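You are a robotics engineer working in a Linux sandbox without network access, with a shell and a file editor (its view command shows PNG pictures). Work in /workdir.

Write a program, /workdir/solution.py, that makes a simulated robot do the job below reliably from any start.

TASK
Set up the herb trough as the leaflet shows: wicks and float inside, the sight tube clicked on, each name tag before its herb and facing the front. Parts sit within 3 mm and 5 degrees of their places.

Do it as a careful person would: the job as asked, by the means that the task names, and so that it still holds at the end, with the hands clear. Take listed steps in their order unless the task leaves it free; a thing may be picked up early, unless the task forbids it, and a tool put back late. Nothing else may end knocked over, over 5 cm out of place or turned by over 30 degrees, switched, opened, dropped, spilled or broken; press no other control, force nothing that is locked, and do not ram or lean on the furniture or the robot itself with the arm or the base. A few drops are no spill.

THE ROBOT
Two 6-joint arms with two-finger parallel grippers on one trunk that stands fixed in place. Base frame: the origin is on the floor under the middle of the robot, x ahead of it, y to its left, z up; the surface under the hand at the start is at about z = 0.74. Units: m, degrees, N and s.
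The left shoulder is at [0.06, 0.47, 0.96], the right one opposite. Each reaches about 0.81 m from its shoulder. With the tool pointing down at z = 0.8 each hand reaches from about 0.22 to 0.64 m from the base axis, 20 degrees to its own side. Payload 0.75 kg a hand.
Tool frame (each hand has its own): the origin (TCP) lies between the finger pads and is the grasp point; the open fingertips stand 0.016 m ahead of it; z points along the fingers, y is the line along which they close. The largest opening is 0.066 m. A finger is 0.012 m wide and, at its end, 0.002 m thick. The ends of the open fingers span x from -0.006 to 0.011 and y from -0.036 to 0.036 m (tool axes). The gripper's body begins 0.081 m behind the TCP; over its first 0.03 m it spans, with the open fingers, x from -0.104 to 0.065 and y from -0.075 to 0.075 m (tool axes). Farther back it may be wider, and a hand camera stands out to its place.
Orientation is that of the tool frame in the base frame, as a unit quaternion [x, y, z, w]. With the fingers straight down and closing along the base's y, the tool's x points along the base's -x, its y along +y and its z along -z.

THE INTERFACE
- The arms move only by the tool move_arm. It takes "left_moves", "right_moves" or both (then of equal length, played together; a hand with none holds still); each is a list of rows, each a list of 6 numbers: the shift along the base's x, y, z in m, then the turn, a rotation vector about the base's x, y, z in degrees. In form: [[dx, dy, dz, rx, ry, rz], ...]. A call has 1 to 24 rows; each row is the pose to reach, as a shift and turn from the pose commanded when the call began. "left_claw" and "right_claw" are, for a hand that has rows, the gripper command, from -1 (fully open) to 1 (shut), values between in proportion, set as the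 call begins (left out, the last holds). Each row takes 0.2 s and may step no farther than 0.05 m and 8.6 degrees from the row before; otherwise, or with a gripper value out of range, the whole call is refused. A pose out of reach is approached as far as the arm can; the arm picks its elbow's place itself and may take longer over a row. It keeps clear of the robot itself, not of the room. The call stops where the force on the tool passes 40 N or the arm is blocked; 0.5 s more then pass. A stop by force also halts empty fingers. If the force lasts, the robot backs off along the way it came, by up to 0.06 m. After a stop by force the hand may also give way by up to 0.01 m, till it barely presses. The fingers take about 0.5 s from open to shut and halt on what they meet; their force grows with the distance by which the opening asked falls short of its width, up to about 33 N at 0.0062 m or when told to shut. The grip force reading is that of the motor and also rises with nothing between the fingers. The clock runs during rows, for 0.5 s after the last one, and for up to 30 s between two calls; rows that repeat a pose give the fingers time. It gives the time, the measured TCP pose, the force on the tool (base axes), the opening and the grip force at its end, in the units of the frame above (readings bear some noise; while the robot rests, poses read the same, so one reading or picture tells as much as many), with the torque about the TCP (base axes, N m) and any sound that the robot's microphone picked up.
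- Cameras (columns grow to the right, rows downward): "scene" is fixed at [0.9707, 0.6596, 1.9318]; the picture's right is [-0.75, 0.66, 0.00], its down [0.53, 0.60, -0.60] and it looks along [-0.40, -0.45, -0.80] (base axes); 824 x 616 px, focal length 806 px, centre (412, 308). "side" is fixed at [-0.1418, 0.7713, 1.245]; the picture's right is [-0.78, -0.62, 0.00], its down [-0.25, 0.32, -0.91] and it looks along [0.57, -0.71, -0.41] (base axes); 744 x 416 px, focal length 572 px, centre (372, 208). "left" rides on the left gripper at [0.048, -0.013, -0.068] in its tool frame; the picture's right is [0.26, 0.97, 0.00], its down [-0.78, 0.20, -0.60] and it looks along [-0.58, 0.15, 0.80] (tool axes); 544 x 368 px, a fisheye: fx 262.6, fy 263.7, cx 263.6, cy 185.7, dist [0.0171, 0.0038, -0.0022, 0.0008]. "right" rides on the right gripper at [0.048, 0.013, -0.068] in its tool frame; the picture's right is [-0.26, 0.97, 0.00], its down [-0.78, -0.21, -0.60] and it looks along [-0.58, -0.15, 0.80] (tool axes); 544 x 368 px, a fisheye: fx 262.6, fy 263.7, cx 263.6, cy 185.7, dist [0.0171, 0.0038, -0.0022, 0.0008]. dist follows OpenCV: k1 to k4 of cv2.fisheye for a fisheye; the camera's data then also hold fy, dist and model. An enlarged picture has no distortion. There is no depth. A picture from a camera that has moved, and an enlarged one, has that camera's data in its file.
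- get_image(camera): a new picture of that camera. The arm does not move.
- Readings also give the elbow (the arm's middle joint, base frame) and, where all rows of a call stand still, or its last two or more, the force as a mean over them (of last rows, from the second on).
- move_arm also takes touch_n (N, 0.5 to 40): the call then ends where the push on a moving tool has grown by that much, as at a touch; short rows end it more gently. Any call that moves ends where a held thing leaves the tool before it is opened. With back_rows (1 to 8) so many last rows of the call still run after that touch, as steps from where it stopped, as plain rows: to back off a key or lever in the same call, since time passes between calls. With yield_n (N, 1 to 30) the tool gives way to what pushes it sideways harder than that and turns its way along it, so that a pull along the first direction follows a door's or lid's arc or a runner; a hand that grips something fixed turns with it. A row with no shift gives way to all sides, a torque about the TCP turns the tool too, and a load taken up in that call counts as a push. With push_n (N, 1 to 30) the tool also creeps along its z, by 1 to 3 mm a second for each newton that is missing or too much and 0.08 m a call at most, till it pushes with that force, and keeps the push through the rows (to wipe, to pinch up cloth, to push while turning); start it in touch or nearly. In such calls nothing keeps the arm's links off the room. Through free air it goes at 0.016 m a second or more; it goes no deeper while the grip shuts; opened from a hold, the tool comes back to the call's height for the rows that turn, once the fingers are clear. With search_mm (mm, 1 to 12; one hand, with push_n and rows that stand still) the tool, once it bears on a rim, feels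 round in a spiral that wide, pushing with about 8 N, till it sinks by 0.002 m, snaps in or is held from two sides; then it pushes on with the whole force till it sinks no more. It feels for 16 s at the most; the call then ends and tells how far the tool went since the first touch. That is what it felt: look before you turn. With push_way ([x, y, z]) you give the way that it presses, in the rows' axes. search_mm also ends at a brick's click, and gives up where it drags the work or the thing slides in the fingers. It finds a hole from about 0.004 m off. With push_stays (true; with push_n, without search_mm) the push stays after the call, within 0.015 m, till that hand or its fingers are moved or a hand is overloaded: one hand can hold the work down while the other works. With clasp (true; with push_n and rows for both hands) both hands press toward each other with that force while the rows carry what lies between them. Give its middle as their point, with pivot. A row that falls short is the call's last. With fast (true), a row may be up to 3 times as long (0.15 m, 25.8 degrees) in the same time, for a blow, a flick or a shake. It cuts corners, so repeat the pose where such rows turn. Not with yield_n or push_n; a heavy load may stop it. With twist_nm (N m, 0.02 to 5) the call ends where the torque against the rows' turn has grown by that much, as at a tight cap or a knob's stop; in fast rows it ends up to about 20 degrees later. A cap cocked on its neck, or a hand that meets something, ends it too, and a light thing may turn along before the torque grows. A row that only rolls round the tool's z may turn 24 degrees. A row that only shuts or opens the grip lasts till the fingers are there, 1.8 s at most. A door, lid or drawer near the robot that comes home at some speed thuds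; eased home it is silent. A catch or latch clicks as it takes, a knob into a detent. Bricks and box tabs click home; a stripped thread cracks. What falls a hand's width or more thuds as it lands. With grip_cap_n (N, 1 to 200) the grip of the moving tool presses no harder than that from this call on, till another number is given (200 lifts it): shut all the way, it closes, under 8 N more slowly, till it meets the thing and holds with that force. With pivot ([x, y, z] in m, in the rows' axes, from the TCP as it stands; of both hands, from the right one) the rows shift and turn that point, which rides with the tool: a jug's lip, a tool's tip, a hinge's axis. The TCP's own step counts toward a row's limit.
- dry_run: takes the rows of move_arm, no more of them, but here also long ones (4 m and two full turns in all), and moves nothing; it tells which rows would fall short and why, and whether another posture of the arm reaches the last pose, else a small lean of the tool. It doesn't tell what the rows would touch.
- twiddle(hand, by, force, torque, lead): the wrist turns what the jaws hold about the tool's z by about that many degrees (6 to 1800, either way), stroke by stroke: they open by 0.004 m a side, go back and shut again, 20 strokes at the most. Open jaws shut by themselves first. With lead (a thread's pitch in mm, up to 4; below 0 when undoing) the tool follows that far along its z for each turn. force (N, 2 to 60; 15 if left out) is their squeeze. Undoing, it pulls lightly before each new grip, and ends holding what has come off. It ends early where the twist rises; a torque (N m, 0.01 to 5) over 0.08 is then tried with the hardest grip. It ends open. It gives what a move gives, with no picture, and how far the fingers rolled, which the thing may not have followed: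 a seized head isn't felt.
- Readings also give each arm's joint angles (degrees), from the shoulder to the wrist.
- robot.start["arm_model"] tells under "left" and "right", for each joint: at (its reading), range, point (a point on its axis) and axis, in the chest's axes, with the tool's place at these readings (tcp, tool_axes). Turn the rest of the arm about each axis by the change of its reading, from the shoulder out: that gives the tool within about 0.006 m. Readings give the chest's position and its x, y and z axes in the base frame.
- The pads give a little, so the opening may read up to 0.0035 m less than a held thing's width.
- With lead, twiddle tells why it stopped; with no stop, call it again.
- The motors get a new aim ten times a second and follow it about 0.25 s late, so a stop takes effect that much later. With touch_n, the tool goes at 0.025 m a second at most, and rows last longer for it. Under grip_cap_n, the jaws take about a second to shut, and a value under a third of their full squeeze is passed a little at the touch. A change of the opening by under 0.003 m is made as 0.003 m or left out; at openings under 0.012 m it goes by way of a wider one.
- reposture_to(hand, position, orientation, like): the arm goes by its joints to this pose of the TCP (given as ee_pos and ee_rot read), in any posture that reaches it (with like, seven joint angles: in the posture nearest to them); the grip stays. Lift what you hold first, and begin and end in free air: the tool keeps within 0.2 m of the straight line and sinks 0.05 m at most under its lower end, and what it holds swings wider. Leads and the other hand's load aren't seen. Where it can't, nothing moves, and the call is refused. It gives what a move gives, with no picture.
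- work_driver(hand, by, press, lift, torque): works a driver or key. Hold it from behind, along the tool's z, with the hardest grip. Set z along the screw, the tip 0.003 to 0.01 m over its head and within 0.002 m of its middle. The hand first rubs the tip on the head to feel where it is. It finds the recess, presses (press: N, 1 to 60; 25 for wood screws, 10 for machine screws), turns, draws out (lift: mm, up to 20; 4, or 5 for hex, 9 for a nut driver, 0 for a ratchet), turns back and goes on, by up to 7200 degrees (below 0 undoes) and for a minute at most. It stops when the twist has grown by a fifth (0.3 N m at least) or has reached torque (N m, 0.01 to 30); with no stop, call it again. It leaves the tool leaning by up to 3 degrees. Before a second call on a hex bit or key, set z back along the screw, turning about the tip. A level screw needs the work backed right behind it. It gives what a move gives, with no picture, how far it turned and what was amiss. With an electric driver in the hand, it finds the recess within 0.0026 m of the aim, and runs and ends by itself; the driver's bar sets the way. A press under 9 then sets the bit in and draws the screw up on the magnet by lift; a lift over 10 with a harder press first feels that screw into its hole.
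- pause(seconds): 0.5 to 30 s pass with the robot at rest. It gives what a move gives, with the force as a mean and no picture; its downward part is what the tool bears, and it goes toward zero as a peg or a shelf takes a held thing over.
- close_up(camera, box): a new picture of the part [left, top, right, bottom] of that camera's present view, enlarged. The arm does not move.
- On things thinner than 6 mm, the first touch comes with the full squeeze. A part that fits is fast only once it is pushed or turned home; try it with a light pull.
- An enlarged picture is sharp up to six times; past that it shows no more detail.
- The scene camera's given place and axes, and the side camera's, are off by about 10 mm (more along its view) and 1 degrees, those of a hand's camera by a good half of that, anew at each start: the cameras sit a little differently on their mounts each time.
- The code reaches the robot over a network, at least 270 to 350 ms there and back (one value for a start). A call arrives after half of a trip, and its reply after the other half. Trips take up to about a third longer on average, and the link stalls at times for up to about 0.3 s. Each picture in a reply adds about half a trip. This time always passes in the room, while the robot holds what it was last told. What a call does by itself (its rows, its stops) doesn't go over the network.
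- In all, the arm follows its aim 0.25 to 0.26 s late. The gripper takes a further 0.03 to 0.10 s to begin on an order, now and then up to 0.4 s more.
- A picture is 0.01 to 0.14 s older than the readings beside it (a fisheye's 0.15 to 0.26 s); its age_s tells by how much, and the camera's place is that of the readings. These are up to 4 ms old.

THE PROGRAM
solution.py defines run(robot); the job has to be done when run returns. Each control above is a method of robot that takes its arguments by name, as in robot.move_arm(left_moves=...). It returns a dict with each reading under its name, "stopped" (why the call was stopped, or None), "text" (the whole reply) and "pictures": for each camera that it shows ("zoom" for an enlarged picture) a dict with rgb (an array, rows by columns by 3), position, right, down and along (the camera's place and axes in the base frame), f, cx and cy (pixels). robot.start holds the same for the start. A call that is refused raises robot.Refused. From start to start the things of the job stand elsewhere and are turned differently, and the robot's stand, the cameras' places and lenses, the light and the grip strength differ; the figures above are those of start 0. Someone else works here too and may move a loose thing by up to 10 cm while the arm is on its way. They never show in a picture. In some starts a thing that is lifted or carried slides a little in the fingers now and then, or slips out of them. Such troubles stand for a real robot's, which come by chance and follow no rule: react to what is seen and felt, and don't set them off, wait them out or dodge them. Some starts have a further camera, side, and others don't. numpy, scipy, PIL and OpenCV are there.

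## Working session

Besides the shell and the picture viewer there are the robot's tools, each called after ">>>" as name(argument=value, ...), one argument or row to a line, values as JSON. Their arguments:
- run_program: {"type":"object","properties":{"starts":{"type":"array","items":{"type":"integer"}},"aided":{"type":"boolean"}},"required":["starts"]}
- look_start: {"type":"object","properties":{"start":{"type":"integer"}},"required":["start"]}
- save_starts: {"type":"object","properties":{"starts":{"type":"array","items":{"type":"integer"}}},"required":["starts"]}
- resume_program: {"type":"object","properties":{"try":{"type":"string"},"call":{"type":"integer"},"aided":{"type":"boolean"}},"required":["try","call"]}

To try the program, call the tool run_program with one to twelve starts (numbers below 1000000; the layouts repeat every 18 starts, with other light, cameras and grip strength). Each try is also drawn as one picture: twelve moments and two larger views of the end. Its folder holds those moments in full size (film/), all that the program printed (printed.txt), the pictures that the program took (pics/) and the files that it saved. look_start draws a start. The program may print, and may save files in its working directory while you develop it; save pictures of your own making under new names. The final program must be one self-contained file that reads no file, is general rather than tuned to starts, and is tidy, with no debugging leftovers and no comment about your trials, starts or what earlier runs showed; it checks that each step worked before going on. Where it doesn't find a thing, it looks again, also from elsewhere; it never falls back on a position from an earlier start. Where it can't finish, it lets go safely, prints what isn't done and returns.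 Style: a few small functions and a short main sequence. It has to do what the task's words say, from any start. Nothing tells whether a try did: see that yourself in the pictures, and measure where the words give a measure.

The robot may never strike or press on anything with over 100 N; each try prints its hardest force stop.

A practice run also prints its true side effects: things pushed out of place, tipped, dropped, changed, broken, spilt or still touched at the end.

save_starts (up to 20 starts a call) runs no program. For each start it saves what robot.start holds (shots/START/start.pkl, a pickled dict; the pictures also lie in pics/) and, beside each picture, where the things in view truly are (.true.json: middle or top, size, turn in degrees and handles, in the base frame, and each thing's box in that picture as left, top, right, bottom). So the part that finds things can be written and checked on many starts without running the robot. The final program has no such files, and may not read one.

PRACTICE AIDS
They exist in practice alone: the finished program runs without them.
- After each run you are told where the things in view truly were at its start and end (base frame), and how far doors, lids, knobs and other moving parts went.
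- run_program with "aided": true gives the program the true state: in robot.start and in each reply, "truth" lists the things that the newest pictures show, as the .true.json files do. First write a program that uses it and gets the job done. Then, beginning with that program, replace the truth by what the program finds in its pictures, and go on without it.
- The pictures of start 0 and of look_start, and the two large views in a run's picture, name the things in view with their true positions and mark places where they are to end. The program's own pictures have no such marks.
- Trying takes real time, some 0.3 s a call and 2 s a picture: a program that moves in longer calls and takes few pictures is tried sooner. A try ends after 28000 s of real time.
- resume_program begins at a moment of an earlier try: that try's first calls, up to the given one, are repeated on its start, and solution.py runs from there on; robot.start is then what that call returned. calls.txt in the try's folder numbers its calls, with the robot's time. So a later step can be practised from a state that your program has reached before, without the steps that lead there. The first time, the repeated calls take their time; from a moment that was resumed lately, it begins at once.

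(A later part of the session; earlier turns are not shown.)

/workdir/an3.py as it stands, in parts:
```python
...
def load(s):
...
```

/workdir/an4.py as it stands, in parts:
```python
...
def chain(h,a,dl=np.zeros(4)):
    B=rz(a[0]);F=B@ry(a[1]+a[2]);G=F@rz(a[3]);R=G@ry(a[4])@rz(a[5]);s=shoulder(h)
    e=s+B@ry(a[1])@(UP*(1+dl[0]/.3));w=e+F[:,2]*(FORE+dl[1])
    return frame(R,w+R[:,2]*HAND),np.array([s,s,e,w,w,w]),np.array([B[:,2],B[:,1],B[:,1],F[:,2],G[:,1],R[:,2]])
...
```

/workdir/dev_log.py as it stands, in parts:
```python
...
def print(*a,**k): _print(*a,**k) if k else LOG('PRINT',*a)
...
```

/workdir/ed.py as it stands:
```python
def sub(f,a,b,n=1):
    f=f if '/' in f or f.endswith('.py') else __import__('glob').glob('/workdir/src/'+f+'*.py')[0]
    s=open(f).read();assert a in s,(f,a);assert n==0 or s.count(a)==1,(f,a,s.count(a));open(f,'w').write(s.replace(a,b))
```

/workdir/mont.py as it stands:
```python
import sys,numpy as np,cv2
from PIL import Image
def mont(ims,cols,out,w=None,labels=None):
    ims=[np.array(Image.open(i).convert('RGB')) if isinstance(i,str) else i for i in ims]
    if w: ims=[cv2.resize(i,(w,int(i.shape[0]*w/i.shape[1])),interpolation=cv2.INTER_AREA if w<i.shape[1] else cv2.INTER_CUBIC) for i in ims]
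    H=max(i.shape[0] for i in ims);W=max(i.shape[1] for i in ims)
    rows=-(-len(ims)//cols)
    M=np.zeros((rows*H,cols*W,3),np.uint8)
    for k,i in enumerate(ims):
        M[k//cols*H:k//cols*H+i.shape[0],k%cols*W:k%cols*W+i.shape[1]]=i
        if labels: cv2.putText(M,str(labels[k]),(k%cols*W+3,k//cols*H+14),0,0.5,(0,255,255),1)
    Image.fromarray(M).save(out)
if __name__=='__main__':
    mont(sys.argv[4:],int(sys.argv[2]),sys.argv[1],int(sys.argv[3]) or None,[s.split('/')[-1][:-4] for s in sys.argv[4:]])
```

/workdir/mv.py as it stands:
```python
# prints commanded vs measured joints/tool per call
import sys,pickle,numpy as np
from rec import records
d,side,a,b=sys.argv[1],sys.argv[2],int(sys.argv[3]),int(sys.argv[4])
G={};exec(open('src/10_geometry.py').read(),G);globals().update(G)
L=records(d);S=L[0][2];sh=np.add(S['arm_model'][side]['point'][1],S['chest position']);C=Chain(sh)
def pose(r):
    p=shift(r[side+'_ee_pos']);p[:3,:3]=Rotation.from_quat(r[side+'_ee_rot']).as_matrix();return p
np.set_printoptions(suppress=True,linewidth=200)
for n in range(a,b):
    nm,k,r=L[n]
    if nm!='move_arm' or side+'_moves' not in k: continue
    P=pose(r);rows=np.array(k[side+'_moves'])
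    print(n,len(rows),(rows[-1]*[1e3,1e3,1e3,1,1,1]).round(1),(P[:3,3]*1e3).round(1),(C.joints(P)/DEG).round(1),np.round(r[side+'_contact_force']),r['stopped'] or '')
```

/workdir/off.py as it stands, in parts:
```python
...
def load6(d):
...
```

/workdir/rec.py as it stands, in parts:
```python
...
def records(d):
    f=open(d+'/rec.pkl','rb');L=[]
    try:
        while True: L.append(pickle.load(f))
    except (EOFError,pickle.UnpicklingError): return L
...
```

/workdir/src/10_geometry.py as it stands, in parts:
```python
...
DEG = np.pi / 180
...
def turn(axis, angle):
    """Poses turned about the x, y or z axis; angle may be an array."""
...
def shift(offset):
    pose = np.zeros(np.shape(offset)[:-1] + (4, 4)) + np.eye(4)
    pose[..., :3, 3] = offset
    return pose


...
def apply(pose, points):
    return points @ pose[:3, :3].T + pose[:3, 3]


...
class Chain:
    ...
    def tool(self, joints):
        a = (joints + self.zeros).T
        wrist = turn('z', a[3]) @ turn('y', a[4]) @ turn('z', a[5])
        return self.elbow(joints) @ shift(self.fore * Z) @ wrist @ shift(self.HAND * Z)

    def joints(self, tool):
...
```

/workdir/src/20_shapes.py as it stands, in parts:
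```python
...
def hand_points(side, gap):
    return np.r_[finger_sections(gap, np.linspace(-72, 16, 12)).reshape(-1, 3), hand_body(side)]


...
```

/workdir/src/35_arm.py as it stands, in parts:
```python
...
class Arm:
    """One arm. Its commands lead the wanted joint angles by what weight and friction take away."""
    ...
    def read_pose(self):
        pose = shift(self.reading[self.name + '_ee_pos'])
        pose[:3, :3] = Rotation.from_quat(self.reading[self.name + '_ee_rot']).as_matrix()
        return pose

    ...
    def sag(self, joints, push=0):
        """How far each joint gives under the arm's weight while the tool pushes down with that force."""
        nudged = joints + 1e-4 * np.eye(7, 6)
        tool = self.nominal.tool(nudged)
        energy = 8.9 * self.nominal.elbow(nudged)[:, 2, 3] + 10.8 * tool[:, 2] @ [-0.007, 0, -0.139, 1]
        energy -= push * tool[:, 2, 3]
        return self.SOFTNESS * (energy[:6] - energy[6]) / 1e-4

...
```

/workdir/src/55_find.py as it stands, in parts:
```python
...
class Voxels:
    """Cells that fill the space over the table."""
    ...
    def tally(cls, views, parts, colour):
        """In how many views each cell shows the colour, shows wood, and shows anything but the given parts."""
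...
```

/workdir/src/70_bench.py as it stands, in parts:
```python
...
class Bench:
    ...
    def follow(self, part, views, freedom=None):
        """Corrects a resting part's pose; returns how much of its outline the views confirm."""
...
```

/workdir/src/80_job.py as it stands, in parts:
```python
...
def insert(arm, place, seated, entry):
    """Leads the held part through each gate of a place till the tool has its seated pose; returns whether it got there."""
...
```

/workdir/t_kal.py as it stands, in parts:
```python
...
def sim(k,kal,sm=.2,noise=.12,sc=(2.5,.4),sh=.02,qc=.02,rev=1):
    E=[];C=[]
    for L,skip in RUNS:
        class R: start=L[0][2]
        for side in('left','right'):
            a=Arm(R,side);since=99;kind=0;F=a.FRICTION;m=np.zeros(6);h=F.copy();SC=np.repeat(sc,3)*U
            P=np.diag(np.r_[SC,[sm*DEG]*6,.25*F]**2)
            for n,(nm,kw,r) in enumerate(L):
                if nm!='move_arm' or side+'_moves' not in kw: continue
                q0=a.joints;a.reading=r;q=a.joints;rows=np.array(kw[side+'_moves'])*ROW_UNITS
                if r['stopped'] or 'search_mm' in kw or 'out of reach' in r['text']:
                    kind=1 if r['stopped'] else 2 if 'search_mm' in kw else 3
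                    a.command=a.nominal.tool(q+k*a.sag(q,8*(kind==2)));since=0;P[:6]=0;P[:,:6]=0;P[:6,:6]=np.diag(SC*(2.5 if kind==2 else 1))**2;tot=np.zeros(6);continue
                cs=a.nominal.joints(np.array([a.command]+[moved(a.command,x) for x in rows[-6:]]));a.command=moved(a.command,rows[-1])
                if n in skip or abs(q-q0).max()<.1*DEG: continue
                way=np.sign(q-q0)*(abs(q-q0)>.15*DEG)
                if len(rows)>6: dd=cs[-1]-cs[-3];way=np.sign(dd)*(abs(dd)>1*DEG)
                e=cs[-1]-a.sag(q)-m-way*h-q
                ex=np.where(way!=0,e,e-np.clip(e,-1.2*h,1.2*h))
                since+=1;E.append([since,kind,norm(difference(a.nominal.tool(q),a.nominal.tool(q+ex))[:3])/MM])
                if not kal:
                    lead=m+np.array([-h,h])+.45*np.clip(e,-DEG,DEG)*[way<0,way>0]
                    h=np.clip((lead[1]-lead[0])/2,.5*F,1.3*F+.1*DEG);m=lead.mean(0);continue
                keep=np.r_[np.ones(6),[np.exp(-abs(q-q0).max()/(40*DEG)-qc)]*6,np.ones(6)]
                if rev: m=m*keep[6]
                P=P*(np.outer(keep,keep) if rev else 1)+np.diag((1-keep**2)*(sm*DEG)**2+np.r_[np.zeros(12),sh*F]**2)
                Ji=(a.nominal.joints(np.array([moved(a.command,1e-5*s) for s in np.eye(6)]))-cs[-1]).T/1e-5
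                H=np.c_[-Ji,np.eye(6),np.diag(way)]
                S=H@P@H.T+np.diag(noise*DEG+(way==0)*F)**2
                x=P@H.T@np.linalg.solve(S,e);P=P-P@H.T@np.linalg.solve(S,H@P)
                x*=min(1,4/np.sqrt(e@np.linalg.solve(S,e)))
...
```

```bash
cd /workdir; export OPENBLAS_NUM_THREADS=1; python3 t_kal.py "[(.7,1,.2,.2),(.78,1,.2,.2),(.78,1,.12,.2),(.78,1,.2,.3)]" & python3 t_kal.py "[(.78,1,.2,.2,(2.5,.4),.05),(.78,1,.2,.2,(2.5,.4),.02,.1),(.78,1,.2,.2,(2.5,.4),.02,.02,0),(.78,1,.2,.2,(2.5,.4),0.)]"; wait
```

```text
0.78 1 0.2 0.2 (2.5, 0.4) 0.05 0.02 1 [2.19 4.17] [2.23 4.23] [2.41 4.75] [1.94 3.64] [3.06 5.78] [ 8.42 16.24] [ 0.21  0.74  0.29  0.05 -0.01  0.21]
0.7 1 0.2 0.2 (2.5, 0.4) 0.02 0.02 1 [2.19 4.15] [2.23 4.22] [2.38 4.92] [1.87 3.57] [2.76 4.98] [ 8.29 15.97] [0.2  0.71 0.31 0.06 0.02 0.21]
0.78 1 0.2 0.2 (2.5, 0.4) 0.02 0.02 1 [2.19 4.15] [2.19 4.13] [2.38 4.91] [1.89 3.59] [2.99 5.49] [ 8.32 16.04] [0.2  0.71 0.31 0.06 0.02 0.21]
0.78 1 0.2 0.2 (2.5, 0.4) 0.02 0.1 1 [2.18 4.08] [2.16 4.08] [2.37 4.74] [1.89 3.66] [2.93 5.34] [ 8.44 16.31] [0.2  0.71 0.3  0.06 0.02 0.21]
0.78 1 0.12 0.2 (2.5, 0.4) 0.02 0.02 1 [2.13 4.01] [2.17 4.01] [2.41 4.81] [1.83 3.48] [2.78 5.02] [ 8.05 15.4 ] [0.21 0.71 0.32 0.07 0.02 0.22]
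0.78 1 0.2 0.2 (2.5, 0.4) 0.02 0.02 0 [2.47 4.89] [2.39 4.59] [2.54 5.05] [2.1 4.1] [3.77 7.  ] [ 8.46 16.49] [0.2  0.72 0.3  0.06 0.02 0.21]
0.78 1 0.2 0.3 (2.5, 0.4) 0.02 0.02 1 [2.12 3.97] [2.13 3.98] [2.34 5.  ] [1.86 3.46] [2.72 5.02] [ 8.15 15.41] [0.2  0.71 0.31 0.08 0.04 0.22]
0.78 1 0.2 0.2 (2.5, 0.4) 0.0 0.02 1 [2.2  4.18] [2.19 4.17] [2.42 5.15] [1.84 3.42] [2.96 5.36] [ 8.26 15.84] [0.19 0.68 0.33 0.08 0.05 0.23]
```

```bash
cd /workdir; python3 - <<'E'
s=open('t_kal.py').read()
s=s.replace("m=lead.mean(0);continue","m=lead.mean(0);g=max(sm,min(1,noise/since));a.command=a.nominal.tool(cs[-1]-g*m);m=m*(1-g);continue")
s=s.replace("F=a.FRICTION;","F=a.FRICTION if rev<2 else np.array([.2,.7,.38,.12,.12,.24])*DEG;")
open('t_kal.py','w').write(s)
E
export OPENBLAS_NUM_THREADS=1; python3 t_kal.py "[(.75,0,0,0),(.75,0,.03,0),(.75,0,.1,0),(.75,0,.3,0)]" & python3 t_kal.py "[(.75,0,0,1),(.75,0,0.03,2),(.75,0,1,2),(.75,0,.1,0,(2.5,.4),0,0,2)]"; wait
```

```text
0.75 0 0 0 (2.5, 0.4) 0.02 0.02 1 [2.2 4.3] [2.56 4.97] [4.89 9.79] [2.39 4.69] [2.83 5.26] [11.48 18.71] [0.26 0.74 0.38 0.14 0.12 0.25]
0.75 0 0 1 (2.5, 0.4) 0.02 0.02 1 [2.16 4.25] [2.35 4.6 ] [3.17 5.84] [1.93 3.71] [2.69 5.24] [11.24 19.38] [0.26 0.75 0.38 0.13 0.11 0.26]
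0.75 0 0.03 0 (2.5, 0.4) 0.02 0.02 1 [2.11 4.11] [2.34 4.57] [3.37 6.92] [2.   3.82] [2.56 5.34] [10.39 17.92] [0.26 0.75 0.37 0.13 0.11 0.24]
0.75 0 0.03 2 (2.5, 0.4) 0.02 0.02 1 [2.11 4.11] [2.28 4.46] [2.94 5.74] [1.93 3.77] [2.59 5.15] [10.56 18.62] [0.26 0.75 0.37 0.13 0.11 0.24]
0.75 0 0.1 0 (2.5, 0.4) 0.02 0.02 1 [2.1  4.04] [2.3 4.6] [2.93 5.81] [1.94 3.75] [2.51 5.01] [ 9.72 17.17] [0.25 0.75 0.37 0.12 0.11 0.24]
0.75 0 1 2 (2.5, 0.4) 0.02 0.02 1 [2.19 4.16] [2.31 4.55] [2.93 5.87] [1.98 3.83] [2.47 5.1 ] [ 9.74 16.69] [0.25 0.74 0.38 0.12 0.11 0.24]
0.75 0 0.3 0 (2.5, 0.4) 0.02 0.02 1 [2.14 4.05] [2.29 4.51] [2.9  5.84] [1.97 3.77] [2.42 5.14] [ 9.77 16.92] [0.25 0.74 0.38 0.12 0.11 0.24]
0.75 0 0.1 0 (2.5, 0.4) 0 0 2 [2.09 3.97] [2.31 4.66] [2.91 5.74] [1.97 3.7 ] [2.52 5.08] [ 9.88 17.43] [0.26 0.75 0.34 0.1  0.1  0.22]
```

```bash
cd /workdir; cat ed.py; python3 - <<'E'
from ed import sub
sub('35',"""        self.command = shift(self.nominal.tool(self.joints + self.sag(self.joints))[:3, 3]) @ turn('y', np.pi)
        self.lead = np.array([-self.FRICTION, self.FRICTION])
""","""        self.command = shift(self.holding_command()[:3, 3]) @ turn('y', np.pi)  # the pose from which rows count
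        self.friction = self.FRICTION
""")
sub('35',"""    def order(self, rows""",'''    def holding_command(self, push=0):
        """The command by which the robot keeps the arm where it is, as it does after a stop."""
        return self.nominal.tool(self.joints + 0.8 * self.sag(self.joints, push))

    def order(self, rows''')
sub('35',"self.command = self.read_pose() if stop else","self.command = self.holding_command() if stop else")
sub('35',"""        self.order([[0] * 6] * 3, push_n=force, search_mm=5, push_way=[0, 0, -1])
        self.command = self.read_pose()
""","""        if not self.order([[0] * 6] * 3, push_n=force, search_mm=5, push_way=[0, 0, -1]):
            self.command = self.holding_command(push=8)
""")
sub('35',"            lead = self.lead.mean(0) + way * (self.lead[1] - self.lead[0]) / 2\n","            lead = way * self.friction\n")
sub('35',"""        way = self.follow(path, **options)
        self.lead += 0.45 * np.clip(path[-1] - self.joints, -DEG, DEG) * [way < -0.9, way > 0.9]
        half = np.clip((self.lead[1] - self.lead[0]) / 2, 0.5 * self.FRICTION, 1.3 * self.FRICTION + 0.1 * DEG)
        self.lead = self.lead.mean(0) + [-half, half]
""","""        way = np.trunc(self.follow(path, **options))
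        short = np.clip(path[-1] - self.joints, -DEG, DEG) * abs(way)
        self.friction = np.clip(self.friction + 0.2 * way * short, 0.5 * self.FRICTION, 1.3 * self.FRICTION + 0.1 * DEG)
        self.command = self.nominal.tool(self.nominal.joints(self.command) - 0.28 * short)
""")
sub('35',"[0.17, 0.65, 0.50, 0.16, 0.16, 0.30]","[0.20, 0.70, 0.42, 0.13, 0.13, 0.26]")
E
for p in "19 90" "23 134" "27 119" "28 108" "29 110" "29 135" "31 147" "35 187"; do set -- $p; echo "== $p"; grep -B9 -A4 "^#$2 .*feel" runs/015_start$1/log.txt | grep -E "above|down|feel|hold |confirm" | tail -9 | cut -c1-110 | sed -E 's/^#([0-9]+) [0-9]+s +/\1 /; s/the .* tool went since the first touch//'; done
```

```text
def sub(f,a,b,n=1):
    f=f if '/' in f or f.endswith('.py') else __import__('glob').glob('/workdir/src/'+f+'*.py')[0]
    s=open(f).read();assert a in s,(f,a);assert n==0 or s.count(a)==1,(f,a,s.count(a));open(f,'w').write(s.replace(a,b))
== 19 90
81 confirm trough 1 0.78 (-1.0 -0.3 -0.0|-0.1 -0.1 -0.2)
83 hold wick 1 0.92 (0.0 -0.0 -0.2|-0.0 0.2 0.0)
83 confirm trough 1 0.79 (-0.4 0.1 0.0|-0.0 -0.0 -0.0)
86 above (-0.4 -0.2 14.0|0.1 -0.0 -0.1) [-2.  3.  0.]
89 down (1.2 -2.1 10.0|-0.5 -0.3 0.1) [-6.  8.  8.] 0.5 4.7 8.7
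90 feel : [-0.0002, 0.0001, -0.0101] stopped in row 3 (left ha
90 down (1.2 -2.4 0.2|-1.4 -0.6 0.0) [-2.  2.  2.]
94 confirm trough 1 0.78 (3.1 -6.9 -0.1|0.0 -0.1 -0.1)
94 confirm wick 1 0.89 (0.0 2.0 -0.4|-0.1 -0.0 0.1)
== 23 134
123 confirm trough 1 0.82 (0.4 -0.1 -0.1|0.0 0.0 -0.0)
125 hold wick 1 0.92 (0.0 0.0 -0.1|-0.0 -0.0 0.0)
125 confirm trough 1 0.92 (-0.4 0.0 -0.0|0.0 0.0 0.0)
131 above (-0.5 0.1 12.6|0.0 0.4 -0.0) [-2.  1.  0.]
133 down (1.7 -1.5 11.4|-0.5 -0.4 -0.0) [-7.  4.  6.] 2.8 6.5
134 feel : [-0.001, 0.0009, -0.0107] stopped in row 3 (left ha
134 down (1.3 -1.0 0.8|-1.2 -1.2 -0.0) [ 4. -3.  2.]
138 confirm trough 1 0.67 (2.7 -1.4 -0.1|-0.1 0.1 -0.1)
138 confirm wick 1 0.94 (0.1 -0.1 0.2|0.0 0.0 0.2)
== 27 119
112 confirm trough 1 0.80 (-0.0 -1.0 0.4|-0.4 -0.1 -0.3)
114 hold wick 1 0.93 (0.2 -0.0 -0.3|-0.0 0.2 0.0)
114 confirm trough 1 0.83 (-0.0 0.4 0.1|-0.4 0.1 -0.2)
116 above (-0.3 -0.2 12.9|0.0 -0.0 0.1) [-5.  5.  1.]
118 down (1.9 -1.9 10.8|-0.2 -0.5 0.0) [-8.  7.  6.] 2.0 5.8
119 feel : [-0.0012, 0.0009, -0.0115] stopped in row 3 (left h
119 down (1.3 -1.3 -0.7|-0.9 -1.4 -0.1) [ 2. -2.  2.]
123 confirm trough 1 0.78 (2.7 -1.6 0.1|-0.1 -0.0 -0.3)
123 confirm wick 1 0.94 (-0.3 -0.0 0.1|0.1 -0.0 -0.3)
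== 28 108
98 confirm trough 1 0.84 (-0.3 0.2 -0.2|-0.1 0.2 -0.0)
100 hold wick 1 0.92 (0.2 -0.1 -0.5|0.1 0.2 -0.0)
100 confirm trough 1 0.84 (-0.2 0.2 -0.2|0.1 -0.0 -0.2)
105 above (0.1 0.2 14.0|0.0 0.3 -0.3) [-4.  6. -0.]
107 down (2.2 -0.7 11.0|-0.1 -0.3 -0.2) [-2.  4.  7.] 1.3 5.5
108 feel : [-0.0004, -0.0009, -0.0118] stopped in row 3 (left 
108 down (2.4 -2.5 -0.9|-1.3 -1.1 0.1) [ 2. -2.  2.]
112 confirm trough 1 0.73 (2.5 -2.2 0.2|-0.1 0.0 0.0)
112 confirm wick 1 0.94 (0.1 -0.6 0.4|0.0 0.0 -0.1)
== 29 110
101 confirm trough 1 0.90 (0.2 0.6 -0.2|0.1 -0.0 -0.1)
103 hold wick 1 0.91 (0.1 0.0 -0.3|-0.1 0.1 0.0)
103 confirm trough 1 0.92 (-0.1 0.0 -0.2|0.1 0.0 0.0)
106 above (-0.4 -0.3 14.8|-0.1 0.1 -0.3) [-4. -5. -0.]
109 down (1.5 1.5 9.8|0.3 -0.4 -0.0) [-3. -3. 10.] 0.7 3.9 8.3
110 feel : [-0.0005, 0.0001, -0.0098] stopped in row 3 (right
110 down (0.6 1.4 -0.0|0.3 -0.3 0.1) [-3. -3.  1.]
114 confirm trough 1 0.87 (2.3 2.5 -0.0|0.1 -0.0 0.1)
114 confirm wick 1 0.94 (0.4 -0.3 0.4|0.0 0.1 0.7)
== 29 135
128 confirm trough 1 0.89 (0.4 -0.7 -0.1|-0.0 -0.0 -0.1)
130 hold wick 1 0.67 (-0.1 -0.2 -0.1|0.1 -0.1 -0.1)
130 confirm trough 1 0.88 (-0.1 -0.0 0.0|0.0 -0.0 0.0)
132 above (0.4 -0.7 13.6|-0.1 -0.0 0.2) [ 1. -2. -1.]
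134 down (1.0 -1.3 10.4|-0.2 -0.2 0.1) [-6.  9.  7.] 1.8 5.0
135 feel : [0.001, -0.0009, -0.0102] stopped in row 3 (left ha
135 down (3.1 -2.8 -0.1|-0.7 -1.4 -0.0) [-1. -0.  1.]
139 confirm trough 1 0.67 (2.1 -2.2 0.0|0.2 0.0 -0.6)
139 confirm wick 1 0.79 (-0.1 -0.4 0.1|-0.0 -0.0 -0.2)
== 31 147
133 confirm trough 1 0.67 (-0.5 1.0 -0.5|-0.1 0.2 0.4)
135 hold wick 1 0.93 (0.1 -0.1 -0.3|0.0 0.1 -0.1)
135 confirm trough 1 0.73 (0.5 -1.0 -0.8|0.4 -0.0 0.5)
143 above (1.4 -0.5 16.5|-0.1 -0.1 0.2) [ 3. -0. -1.]
146 down (3.6 -2.4 10.5|-0.6 -0.8 -0.1) [-7.  4.  7.] 2.2 4.6 8.6
147 feel : [0.0017, -0.0014, -0.0109] stopped in row 3 (left h
147 down (5.9 -4.7 -0.2|-1.4 -1.3 0.1) [-2.  2.  2.]
151 confirm trough 1 0.55 (8.0 -13.5 -3.2|0.6 -0.1 -1.3)
151 confirm wick 1 0.88 (-0.1 6.5 -1.2|-0.4 0.0 0.7)
== 35 187
178 hold wick 1 0.80 (0.8 -0.2 0.6|-0.0 1.4 -0.1)
178 confirm trough 1 0.55 (-0.5 0.3 -0.3|-0.1 0.0 -0.3)
184 above (0.7 -0.2 13.5|0.4 -0.6 0.1) [ 2. -2. -0.]
186 down (1.1 -3.9 11.3|-0.6 -0.8 -0.5) [-3.  3.  6.] 3.6 5.9
187 feel : [0.006, 0.0007, -0.0023]
187 down (7.8 -3.5 9.2|-0.8 -1.2 -0.3) [-6.  5.  8.]
188 feel : [0.0, 0.0029, -0.0074] stopped in row 3 (left hand)
188 down (7.4 -0.1 1.7|-0.5 -0.9 0.5) [-4.  4.  3.]
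192 confirm trough 1 0.79 (-0.8 -0.9 -0.0|0.1 0.0 0.6)
```

```bash
cd /workdir; cat > lg.sh <<'E'
#!/bin/bash
# lg.sh run from to
awk -v a=$2 -v b=$3 '{n=substr($1,2)+0} /^#/&&n>=a&&n<=b' runs/$1/log.txt | grep -v " text " | sed -E 's/^#([0-9]+) [0-9]+s +/\1 /; s/the .* tool went since the first touch//; s/stopped in row.*hand\)//; s/-0\.0/0/g; s/([ (|-])0\./\1./g; s/ cpu.*//' | cut -c1-${4:-130}
E
chmod +x lg.sh; grep -H PRINT runs/015_start{23,31,35}/log.txt | cut -c10-120; ./lg.sh 015_start35 55 90; python3 mv.py runs/015_start35 right 56 66
```

```text
start23/log.txt:#193 363s PRINT Trying again: the float was missed.
start23/log.txt:#290 526s PRINT Trying again: the deck slipped from the fingers.
start23/log.txt:#833 1465s PRINT The herb trough is set up.
start31/log.txt:#386 734s PRINT Trying again: the basil pot slipped from the fingers.
start31/log.txt:#429 819s PRINT Trying again: the right arm was stopped: out of reach.
start31/log.txt:#700 1263s PRINT The herb trough is set up.
start35/log.txt:#216 476s PRINT Trying again: the wick was missed.
start35/log.txt:#407 821s PRINT Trying again: the right arm was stopped: out of reach.
start35/log.txt:#755 1436s PRINT The herb trough is set up.
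60 find trough .88 ([0.537, 011, .778], '')
60 find deck .98 ([0.496, .365, .769], '')
60 find basil pot .97 ([0.621, -.386, .808], '')
60 find chives pot .93 ([0.7, -.479, .798], '')
60 find sage pot .87 ([0.409, -.573, .768], 'lying')
60 find basil tag .99 ([0.605, -.277, .77], '')
60 find chives tag .99 ([0.501, -.273, .769], '')
60 find sage tag .96 ([0.396, -.269, .769], '')
60 find float .97 ([0.545, .216, .794], '')
60 find sight tube .95 ([0.594, .222, .775], '')
60 find wick .96 ([0.368, .016, .761], '')
60 find wick .95 ([0.358, .104, .761], '')
60 find wick .89 ([0.623, .162, .751], 'lying')
66 confirm trough 2 .00 (.0 .0 .0|.0 .0 .0)
66 confirm sage pot 2 .94 (.2 -.1 1.0|1.0 .2 -.4)
73 confirm trough 3 .83 (-.3 .4 -.1|.2 0 -.1)
73 confirm wick 3 .94 (-.1 .3 .1|1.1 -1.5 .0)
73 plan wick 1.3 r w12 l19/e48>l20/e55 [0.543, 072, .745]
76 confirm wick 1 .96 (-.3 .4 0|0 0 -.8)
85 at (.2 .5 .0|.1 -.3 0) [ 5. 11. -2.]
86 grip gap 10.4 30.3
88 hold wick 1 .85 (1.2 -.6 -.5|.4 1.2 -.1)
90 hold wick 1 .89 (.1 .1 -.3|-.1 .1 .0)
90 confirm trough 1 .90 (.1 -.2 .0|.0 0 .3)
56 23 [ -31.4 -126.7  -61.4    7.7   -6.5 -130. ] [ 520.4 -259.3  948.4] [ 37.7  29.4  76.1 -36.2  76.   97.5] [ 8.  5. -1.] 
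58 13 [   2.1 -102.8  -13.    -3.2   -2.4   60.1] [ 520.9 -359.6  941.5] [ 14.7   6.7 113.2  -7.2  23.6  10.5] [ 8.  3. -1.] 
60 9 [-244.7  -38.7   70.3   -3.1   38.    -9.6] [ 279.6 -399.5 1019.9] [ 17.8 -23.7 121.2   0.1  82.7  17.9] [6. 1. 2.] 
61 24 [ -18.2 -324.8   32.4   18.1  -44.6   58.9] [ 252.9 -542.3 1122.4] [-44.7 -19.2 104.   27.7 114.7 -88.8] [ 0.  6. -0.] stopped in row 17 (right hand): the arm was blocked (hand on something outside); the commanded pose is now the measured one
62 20 [ 181.9    7.7 -239.9  -54.9   17.7   12.6] [ 428.5 -533.8  878.3] [  2.3  22.3 100.4 -23.8  76.3 -47.9] [-8.  0.  0.] 
64 24 [  10.8   23.   -12.6  -41.6  -61.8 -140.2] [ 439.2 -515.5  865.8] [  4.   26.4  96.1 -21.4  78.6 112.4] [-5. -1.  1.] 
65 5 [  1.1   2.7  -1.9  -5.4  -7.9 -18.3] [ 440.8 -513.5  863.6] [  4.   26.8  95.8 -20.9  78.3 132.7] [-4. -2. -0.] 
```

```bash
cd /workdir; cat > /tmp/p7.py <<'E'
import sys;sys.path.insert(0,'/workdir')
from lagdata import *
np.set_printoptions(suppress=True,linewidth=200,precision=3)
D=pickle.load(open('/tmp/lag.pkl','rb'))
for d in D:
  L=records(d)
  class R: start=L[0][2]
  o=[]
  for side in('left','right'):
    a=Arm(R,side);ext=[]
    for r in D[d][side]:
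        P=np.array([apply(T,hand_points(a.side,.066)) for T in a.nominal.tool(r['cs'])]);k=(P[...,1]*a.side).argmax();ext.append([r['n'],*P.reshape(-1,3)[k]])
        if d[-2:]=='35' and r['n']==61:
            for q,p in list(zip(r['cs'],P))[8::2]: print((q/DEG).round(),a.nominal.tool(q)[:3,3],p.min(0),p.max(0))
    ext=np.array(ext);o.append(ext[(ext[:,2]*a.side).argmax()])
  print(d[-2:],*o)
E
python3 /tmp/p7.py; ls runs/015_start35/film | head -3; ls shots | tr '\n' ' '; python3 mont.py /tmp/m.png 2 700 shots/17/pics/*scene.png shots/17/pics/*right.png runs/015_start35/film/$(ls runs/015_start35/film | sed -n 4p) runs/015_start35/film/$(ls runs/015_start35/film | sed -n 12p)
```

```text
19 [5.    0.43  0.507 1.144] [473.      0.358  -0.559   0.904]
20 [135.      0.378   0.657   0.897] [450.      0.405  -0.597   1.11 ]
21 [5.    0.43  0.507 1.144] [294.      0.569  -0.546   0.921]
23 [5.    0.437 0.506 1.149] [421.      0.525  -0.589   0.881]
24 [5.    0.43  0.507 1.144] [34.     0.43  -0.506  1.144]
27 [571.      0.645   0.538   1.033] [541.      0.43   -0.507   1.134]
28 [5.    0.43  0.506 1.144] [34.     0.43  -0.506  1.144]
29 [5.    0.43  0.507 1.144] [381.      0.493  -0.653   0.907]
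31 [5.    0.43  0.506 1.144] [69.     0.426 -0.564  1.138]
32 [5.    0.43  0.507 1.144] [63.     0.451 -0.685  1.007]
33 [260.      0.347   0.513   1.146] [448.      0.314  -0.586   0.955]
[-16. -27. 107.  13. 108. -34.] [ 0.248 -0.477  1.111] [ 0.184 -0.577  1.085] [ 0.377 -0.423  1.34 ]
[-27. -24. 106.  18. 110. -51.] [ 0.253 -0.504  1.114] [ 0.186 -0.628  1.086] [ 0.375 -0.458  1.339]
[-38. -21. 104.  22. 112. -68.] [ 0.254 -0.534  1.119] [ 0.182 -0.678  1.09 ] [ 0.363 -0.494  1.342]
[-50. -18. 102.  27. 114. -86.] [ 0.249 -0.566  1.124] [ 0.172 -0.726  1.096] [ 0.338 -0.533  1.341]
[ -61.  -15.  101.   31.  117. -103.] [ 0.239 -0.601  1.13 ] [ 0.142 -0.77   1.106] [ 0.299 -0.569  1.337]
[ -72.  -12.   99.   36.  119. -120.] [ 0.22  -0.635  1.136] [ 0.097 -0.806  1.119] [ 0.266 -0.605  1.332]
[ -76.   -7.   97.   38.  116. -130.] [ 0.222 -0.673  1.121] [ 0.086 -0.842  1.1  ] [ 0.264 -0.643  1.314]
[ -74.    2.   95.   38.  110. -132.] [ 0.247 -0.709  1.08 ] [ 0.111 -0.881  1.06 ] [ 0.288 -0.679  1.27 ]
35 [5.    0.43  0.507 1.144] [61.     0.176 -0.898  1.191]
00_0s.png
01_40s.png
02_77s.png
0 1 10 11 12 13 14 15 16 17 2 3 4 5 6 7 8 9 
```

View /tmp/m.png

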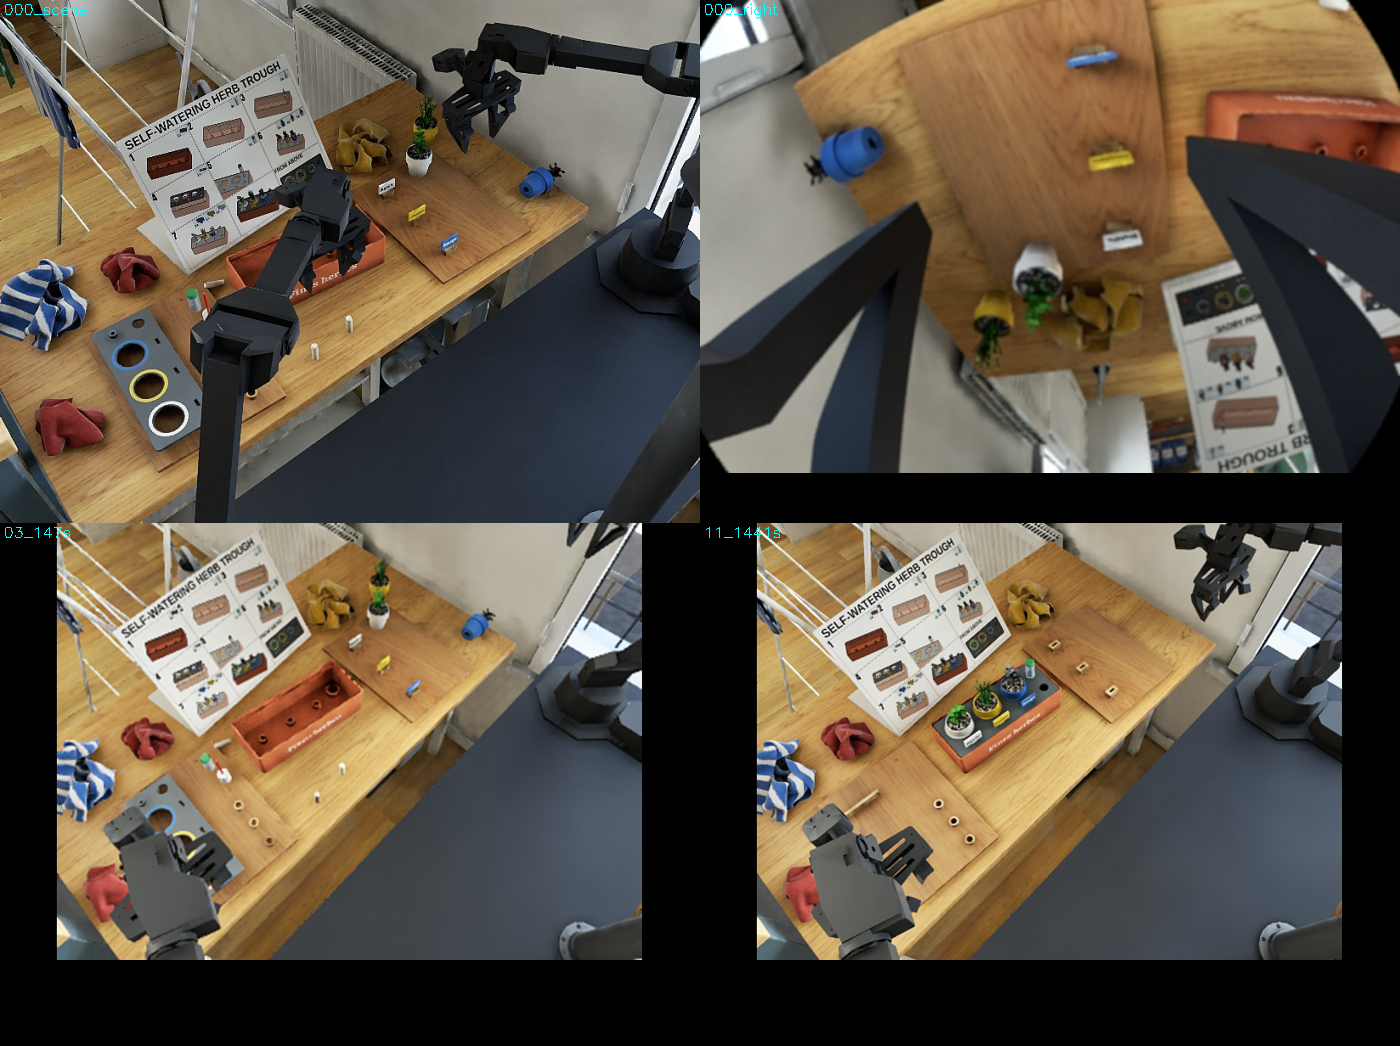

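```bash
cd /workdir; cat off.py t_c.py par.sh; wc -l fake.py; ls runs | tr '\n' ' '; ls /tmp/*.pkl *.pkl 2>/dev/null | tr '\n' ' '
```

```text
# offline helpers
import glob,pickle,sys,time,os
os.environ['OPENBLAS_NUM_THREADS']='1'
for _f in sorted(glob.glob('/workdir/src/[0-9]*.py')): exec(compile(open(_f).read(),_f,'exec'))
from mont import mont
np.set_printoptions(precision=2,suppress=True,linewidth=220)
class FakeArm:
    def __init__(s,name,start):
        s.name=name;s.shoulder=np.array([.06,.47 if name=='left' else -.47,.96]);s.nominal=Chain(s.shoulder);s.chain=Chain(s.shoulder);s.r=start
        s.read_mount=inv(s.read_pose())@reported_camera(start['pictures'][name]);s.mount=s.read_mount
    @property
    def gap(s): return s.r[s.name+'_finger_gap']
    def read_pose(s):
        T=shift(s.r[s.name+'_ee_pos']);T[:3,:3]=Rotation.from_quat(s.r[s.name+'_ee_rot']).as_matrix();return T
def load5(s):
    L=pickle.load(open(f'/workdir/runs/005_start{s}/log.pkl','rb'))
    arms={h:FakeArm(h,L['start']) for h in('left','right')};V=[]
    for p in L['pics']:
        if p['cam'] in arms:
            arms[p['cam']].r=p['r'];v=View(arms[p['cam']],p['pic']);v.tag=p['tag'];V.append(v)
    return list(arms.values()),V,L['start']['truth']
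def load5c(s):
    arms,V,tr=load5(s)
    for a,(c,m,rm) in zip(arms,pickle.load(open(f'/workdir/data/cal{s}.pkl','rb'))): a.chain.__dict__=c;a.mount=m;a.read_mount=rm
    for v in V: v.locate()
    return arms,V,tr
exec(open('/workdir/draw.py').read())
from rec import Replay,End,records
def load6(d):
    R=Replay(d);arms=[Arm(R,n) for n in('left','right')];V=[]
    for n,(name,k,r) in enumerate(R.L):
        for a in arms:
            if a.name+'_moves' in k: a.reading=r
            if k.get('camera')==a.name and len(V)<28: V.append(View(a,R.get(n)['pictures']['zoom']))
    if not os.path.exists(d+'/cal.pkl'):
        calibrate(arms,V);pickle.dump([(a.chain.__dict__,a.mount,a.read_mount) for a in arms],open(d+'/cal.pkl','wb'))
    for a,(c,m,rm) in zip(arms,pickle.load(open(d+'/cal.pkl','rb'))): a.chain=Chain(a.shoulder);a.chain.__dict__=c;a.mount=m;a.read_mount=rm
    for v in V: v.locate()
    return arms,V,R.start.get('truth')
def DEBUG(*a): pass
def all_parts(): return [Trough(),Deck(),*map(Pot,HERBS),*map(Tag,HERBS),Float(),Tube(),Wick(),Wick(),Wick()]
def found(s):
    P=all_parts()
    for p,T in zip(P,pickle.load(open(f'/workdir/data/found{s}.pkl','rb'))): p.pose=T
    return P
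def load_views(d,ns):
    R=Replay(d);arms=[Arm(R,n) for n in('left','right')];V={}
    for a,(c,m,rm) in zip(arms,pickle.load(open(d+'/cal.pkl','rb'))): a.chain=Chain(a.shoulder);a.chain.__dict__=c;a.mount=m;a.read_mount=rm
    for n,(name,k,r) in enumerate(R.L):
        for a in arms:
            if a.name+'_moves' in k: a.reading=r
            if k.get('camera')==a.name and n in ns: g=R.get(n);V[n]=View(a,g['pictures']['zoom']);V[n].truth=g.get('truth');V[n].box=k['box'];V[n].arm_tool=a.tool
    return [V[n] for n in ns]
import off
from t_hard import *
from t_find import mine
from tab import truth
ims=[];lab=[]
for arg in sys.argv[1:]:
    s,k=map(int,arg.split(':'));d=f'runs/{R.get(s,"006")}_start{s}';arms,V,_=load6(d) if os.path.exists(d) else load5c(s);V=[v for v in V if v.focal<400];P=found(s);p=P[k];O=[o for o in P[:k] if o.pose is not None];L=[]
    off.DEBUG=lambda _,p,sh:L.append((sh,p.pose));find(p,V,O,[TABLE,BOARD+.001])
    near=lambda T:min(norm(apply(T,p.middle)-t['centre']) for t in mine(p,truth(s)))
    for sh,T in [max(L,key=lambda l:l[0])]+[l for l in L if near(l[1])<.03 and l[0]<max(x[0] for x in L)][:2]:
        p.pose=T;B=best_views(p,V,O);print(arg,'%.2f'%sh,T[:3,3],T[:3,2],'%.0f'%(near(T)/MM),len(B));ims+=[show(p,v,O,170,1.3) for v in B]+[np.zeros((170,170,3),np.uint8)]*(6-len(B))
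mont(ims,6,'v/a.png')
#!/bin/bash
# par.sh script args... : runs the script on each arg, two at a time
s=$1; shift; printf '%s\n' "$@" | xargs -P2 -n1 timeout 500 python3 $s 2>&1
75 fake.py
002_start16 003_start0 003_start3 004_start16 005_start1 005_start10 005_start16 005_start17 005_start5 005_start8 006_start0 006_start1 006_start2 006_start3 006_start4 006_start5 006_start6 006_start7 006_start8 007_start3 007_start8 008_start3 008_start8 009_start3 010_start0 010_start3 010_start8 011_start1 011_start10 011_start12 011_start14 011_start17 011_start7 012_start7 013_start1 014_start5 015_start19 015_start20 015_start21 015_start23 015_start24 015_start27 015_start28 015_start29 015_start31 015_start32 015_start33 015_start35 /tmp/lag.pkl 
```

```bash
cd /workdir; cat fake.py
```

```text
# dev only: runs solution.py's logic against a kinematic stand-in after replaying a recorded survey
import sys,os,pickle,time,numpy as np
os.environ['OPENBLAS_NUM_THREADS']='1'
sys.path.insert(0,'/workdir')
from rec import Replay,End
G={'__name__':'sol'};exec(compile(open('/workdir/solution.py').read(),'/workdir/solution.py','exec'),G);globals().update({k:v for k,v in G.items() if k[0]!='_'})
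class Fake:
    class Refused(Exception): pass
    def __init__(s,d,trouble=0):
        s.R=Replay(d);s.start=s.R.start;s.n=0;s.t=0;s.N=sorted(s.R.files)[27]+1;s.cmd={};s.true=None;s.held={};s.rng=np.random.default_rng(trouble);s.trouble=trouble;s.gap={'left':.066,'right':.066}
        s.arms=[Arm(s,n) for n in('left','right')];s.r=dict(s.start);s.cmd={a.name:a.command for a in s.arms};s.pic=s.R.get(s.N-1)['pictures']['zoom'];s.d=d;s.cal(s.arms,[])
    def cal(s,arms,V):
        for a,(c,m,rm) in zip(arms,pickle.load(open(s.d+'/cal.pkl','rb'))): a.chain=Chain(a.shoulder);a.chain.__dict__=c;a.mount=m;a.read_mount=rm
        for v in V: v.locate()
    def views(s,arms):
        V=[];old=[a.reading for a in arms]
        for n,(name,k,r) in enumerate(s.R.L[:s.N]):
            for a in arms:
                if a.name+'_moves' in k: a.reading=r
                if k.get('camera')==a.name: V.append(View(a,s.R.get(n)['pictures']['zoom']))
        for a,r in zip(arms,old): a.reading=r
        return V
    def move_arm(s,**k):
        s.n+=1
        if s.true is None and 'b' in G['_D'] and G['_D']['b'].clutter: s.true={p:p.pose for p in G['_D']['b'].parts if p.pose is not None}
        for a in s.arms:
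            if a.name+'_moves' not in k: continue
            rows=np.array(k[a.name+'_moves']);d=np.diff(np.r_[0*rows[:1],rows],axis=0);assert len(rows)<=24 and norm(d[:,:3]).max()<=.05;s.t+=.2*len(rows)+.9
            s.cmd[a.name]=moved(s.cmd[a.name],rows[-1]*[1,1,1,DEG,DEG,DEG]);q=a.nominal.joints(s.cmd[a.name]);q=q-a.sag(q-a.sag(q));q=np.clip(a.joints,q-a.FRICTION,q+a.FRICTION)
            if a.name in s.held:
                p,H=s.held[a.name];T=a.chain.tool(q)@H;fl=G['_D'].get('floor')
                e=None if fl is None else apply(fl,p.middle)-apply(T,p.middle)
                if fl is not None and norm(e[:2])<.01 and e[2]>0: q=a.chain.joints(shift(e[2]*Z)@a.chain.tool(q)) if e[2]<.002 else a.chain.joints(shift((apply(fl,p.middle)-apply(s.true[p],p.middle))*Z)@a.tool)
                M=a.chain.tool(q)@H@inv(s.true[p]);b=G['_D']['b']
                for m in b.assembly if p is b.host else [p]: s.true[m]=shift(((M@s.true[p])-s.true[p])[:3,3]*[1,1,0])@s.true[m] if p is b.host else M@s.true[m]
                if s.trouble and s.rng.random()<.01: print('  [slip]',p.name);s.true[p]=shift(s.rng.uniform(-.02,.02,3)*[1,1,0])@s.origin;del s.held[a.name];s.gap[a.name]=0
            T=a.chain.tool(q)
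            if a.name+'_claw' in k:
                g=(1-k[a.name+'_claw'])/2*.066;assert -1e-9<=g<=.0661
                if g<.001 and a.name not in s.held:
                    for p,P in s.true.items():
                        for gr in getattr(p,'grips',[])+getattr(p,'handles',[]):
                            if (abs(P@p.symmetries@gr.tool-T)*[1,1,1,20]).max((1,2)).min()<.08: s.held[a.name]=(p,inv(T)@P);s.gap[a.name]=gr.width-.001;s.origin=P
                    if a.name not in s.held: s.gap[a.name]=0
                elif g>=.001: s.held.pop(a.name,None);s.gap[a.name]=g
            T=a.nominal.tool(q);s.r={**s.r,a.name+'_ee_pos':T[:3,3],a.name+'_ee_rot':Rotation.from_matrix(T[:3,:3]).as_quat(),a.name+'_finger_gap':s.gap[a.name],'text':'heard: snap' if s.held and 'floor' in G['_D'] and abs(s.true[[*s.held.values()][0][0]]-G['_D']['floor'])[:3,3].max()<.002 and G['_D']['floor'][2,3]>.8 else ''};a.reading=s.r
        return s.r
    def close_up(s,camera,box):
        s.n+=1
        a=[a for a in s.arms if a.name==camera][0];C=a.read_pose()@a.read_mount;L=a.lens;c=np.array([L['cx'],L['cy']]);b=(np.reshape(box,(2,2))-c)/L['f'];b=np.tan(b);f=544/(b[1]-b[0]).max()
        return {'pictures':{'zoom':dict(rgb=s.pic['rgb'],position=C[:3,3],right=C[:3,0],down=C[:3,1],along=C[:3,2],f=f,cx=-b[0,0]*f,cy=-b[0,1]*f)}}
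def patch(F):
    real={k:G[k] for k in('fit','seek','find')}
    def mk(name,reach):
        def f(part,views,others,*a,**k):
            if F.true is None: return real[name](part,views,others,*a,**k)
            if part not in F.true: return .1
            C=F.true[part]@part.symmetries;old=part.pose;T=C[abs(C-(np.eye(4) if old is None else old)).sum((1,2)).argmin()]
            if name!='find' and norm((T-old)[:3,3])>reach: return .1
            part.pose=T;n=sum(len(outline(part,v,others)[0]) for v in views)
            if n<8: part.pose=None if name=='find' else old
            return .9*min(1,n/14)
        G[name]=f
    fl=G['face_lettering'];G['face_lettering']=lambda *a:fl(*a) if F.true is None else None
    mk('fit',.005);mk('seek',.015);mk('find',9)
if __name__=='__main__':
    a=sys.argv[1].split(':');d=os.path.abspath(a[0] if '/' in a[0] else f'runs/006_start{a[0]}');o='/tmp/fake_'+d.split('start')[-1];os.makedirs(o,exist_ok=True);os.chdir(o);F=Fake(d,int(a[1]) if a[1:] else 0);patch(F)
    G['calibrate']=F.cal;lk=Arm.look;Q=[]
    def look(a,*x):
        if F.true is not None: return lk(a,*x)
        if not Q: Q.extend(F.views(G['_D']['b'].arms))
        return Q.pop(0)
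    Arm.look=look
    G['overlay']=lambda *a:np.zeros((2,2,3),np.uint8)
    G['run'](F);print(sys.argv[1],'calls',F.n,'sim %.0f cpu %.0f'%(F.t,time.process_time()))
```

```bash
cd /workdir; cat > t_edge.py <<'E'
from off import *
for d in sys.argv[1:]:
    arms,V,tr=load6(d)
    _, wood, seen = Voxels.tally(V, [], 'wood')
    w=(wood[...,0]>seen[...,0]*.6)&(wood[...,0]>0);ys=Voxels.ORIGIN[1]+np.arange(470)*.003
    cols=ys[w.sum(0)>30]
    full=(np.cumprod(seen // 4 >= wood, 2).sum(2) * (seen[..., 0] > 1))==22
    t=[x['centre'] for x in tr if x['name']=='herb trough' or 'leaflet' in x['name']]
    print(d[-2:],'wood y',cols[[0,-1]].round(3).tolist(),'at x', [round(float(ys[w[i]].min()),3) if w[i].any() else None for i in (50,80,110,140,170)],t)
    if d[-2:]=='35':
        a=arms[1];P=apply(a.chain.tool(np.array([-44.7,-19.2,104,27.7,114.7,-88.8])*DEG),hand_points(-1,.066));print(P[P[:,1].argmin()].round(3).tolist())
E
./par.sh t_edge.py runs/015_*
```

```text
20 wood y [-0.6, 0.657] at x [-0.525, -0.603, -0.603, -0.525, -0.597] [[0.516, -0.025, 0.777]]
19 wood y [-0.606, 0.657] at x [-0.591, -0.603, -0.6, -0.6, -0.597] [[0.443, -0.023, 0.777], [0.71, -0.01, 0.873]]
21 wood y [-0.606, 0.657] at x [-0.606, -0.603, -0.603, -0.603, -0.6] [[0.437, -0.016, 0.777]]
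23 wood y [-0.603, 0.657] at x [-0.6, -0.603, -0.603, -0.603, -0.513] [[0.54, -0.004, 0.777]]
24 wood y [-0.609, 0.657] at x [-0.597, -0.603, -0.609, -0.606, -0.609] [[0.493, -0.026, 0.777], [0.761, -0.016, 0.873]]
27 wood y [-0.612, 0.657] at x [-0.597, -0.606, -0.612, -0.609, -0.612] [[0.552, 0.004, 0.777]]
28 wood y [-0.603, 0.657] at x [-0.552, -0.597, -0.603, -0.597, -0.6] [[0.488, -0.008, 0.777]]
29 wood y [-0.657, 0.657] at x [-0.654, -0.654, -0.603, -0.654, -0.651] [[0.484, -0.072, 0.777]]
31 wood y [-0.603, 0.657] at x [-0.603, -0.6, -0.6, -0.606, -0.6] [[0.538, -0.017, 0.777]]
32 wood y [-0.696, 0.657] at x [-0.687, -0.678, -0.69, -0.684, -0.69] [[0.504, -0.105, 0.777]]
33 wood y [-0.606, 0.657] at x [-0.597, -0.603, -0.603, -0.603, -0.6] [[0.435, -0.01, 0.777]]
35 wood y [-0.6, 0.657] at x [-0.6, -0.528, -0.6, -0.597, -0.6] [[0.536, -0.013, 0.777]]
[0.244, -0.701, 1.293]
```

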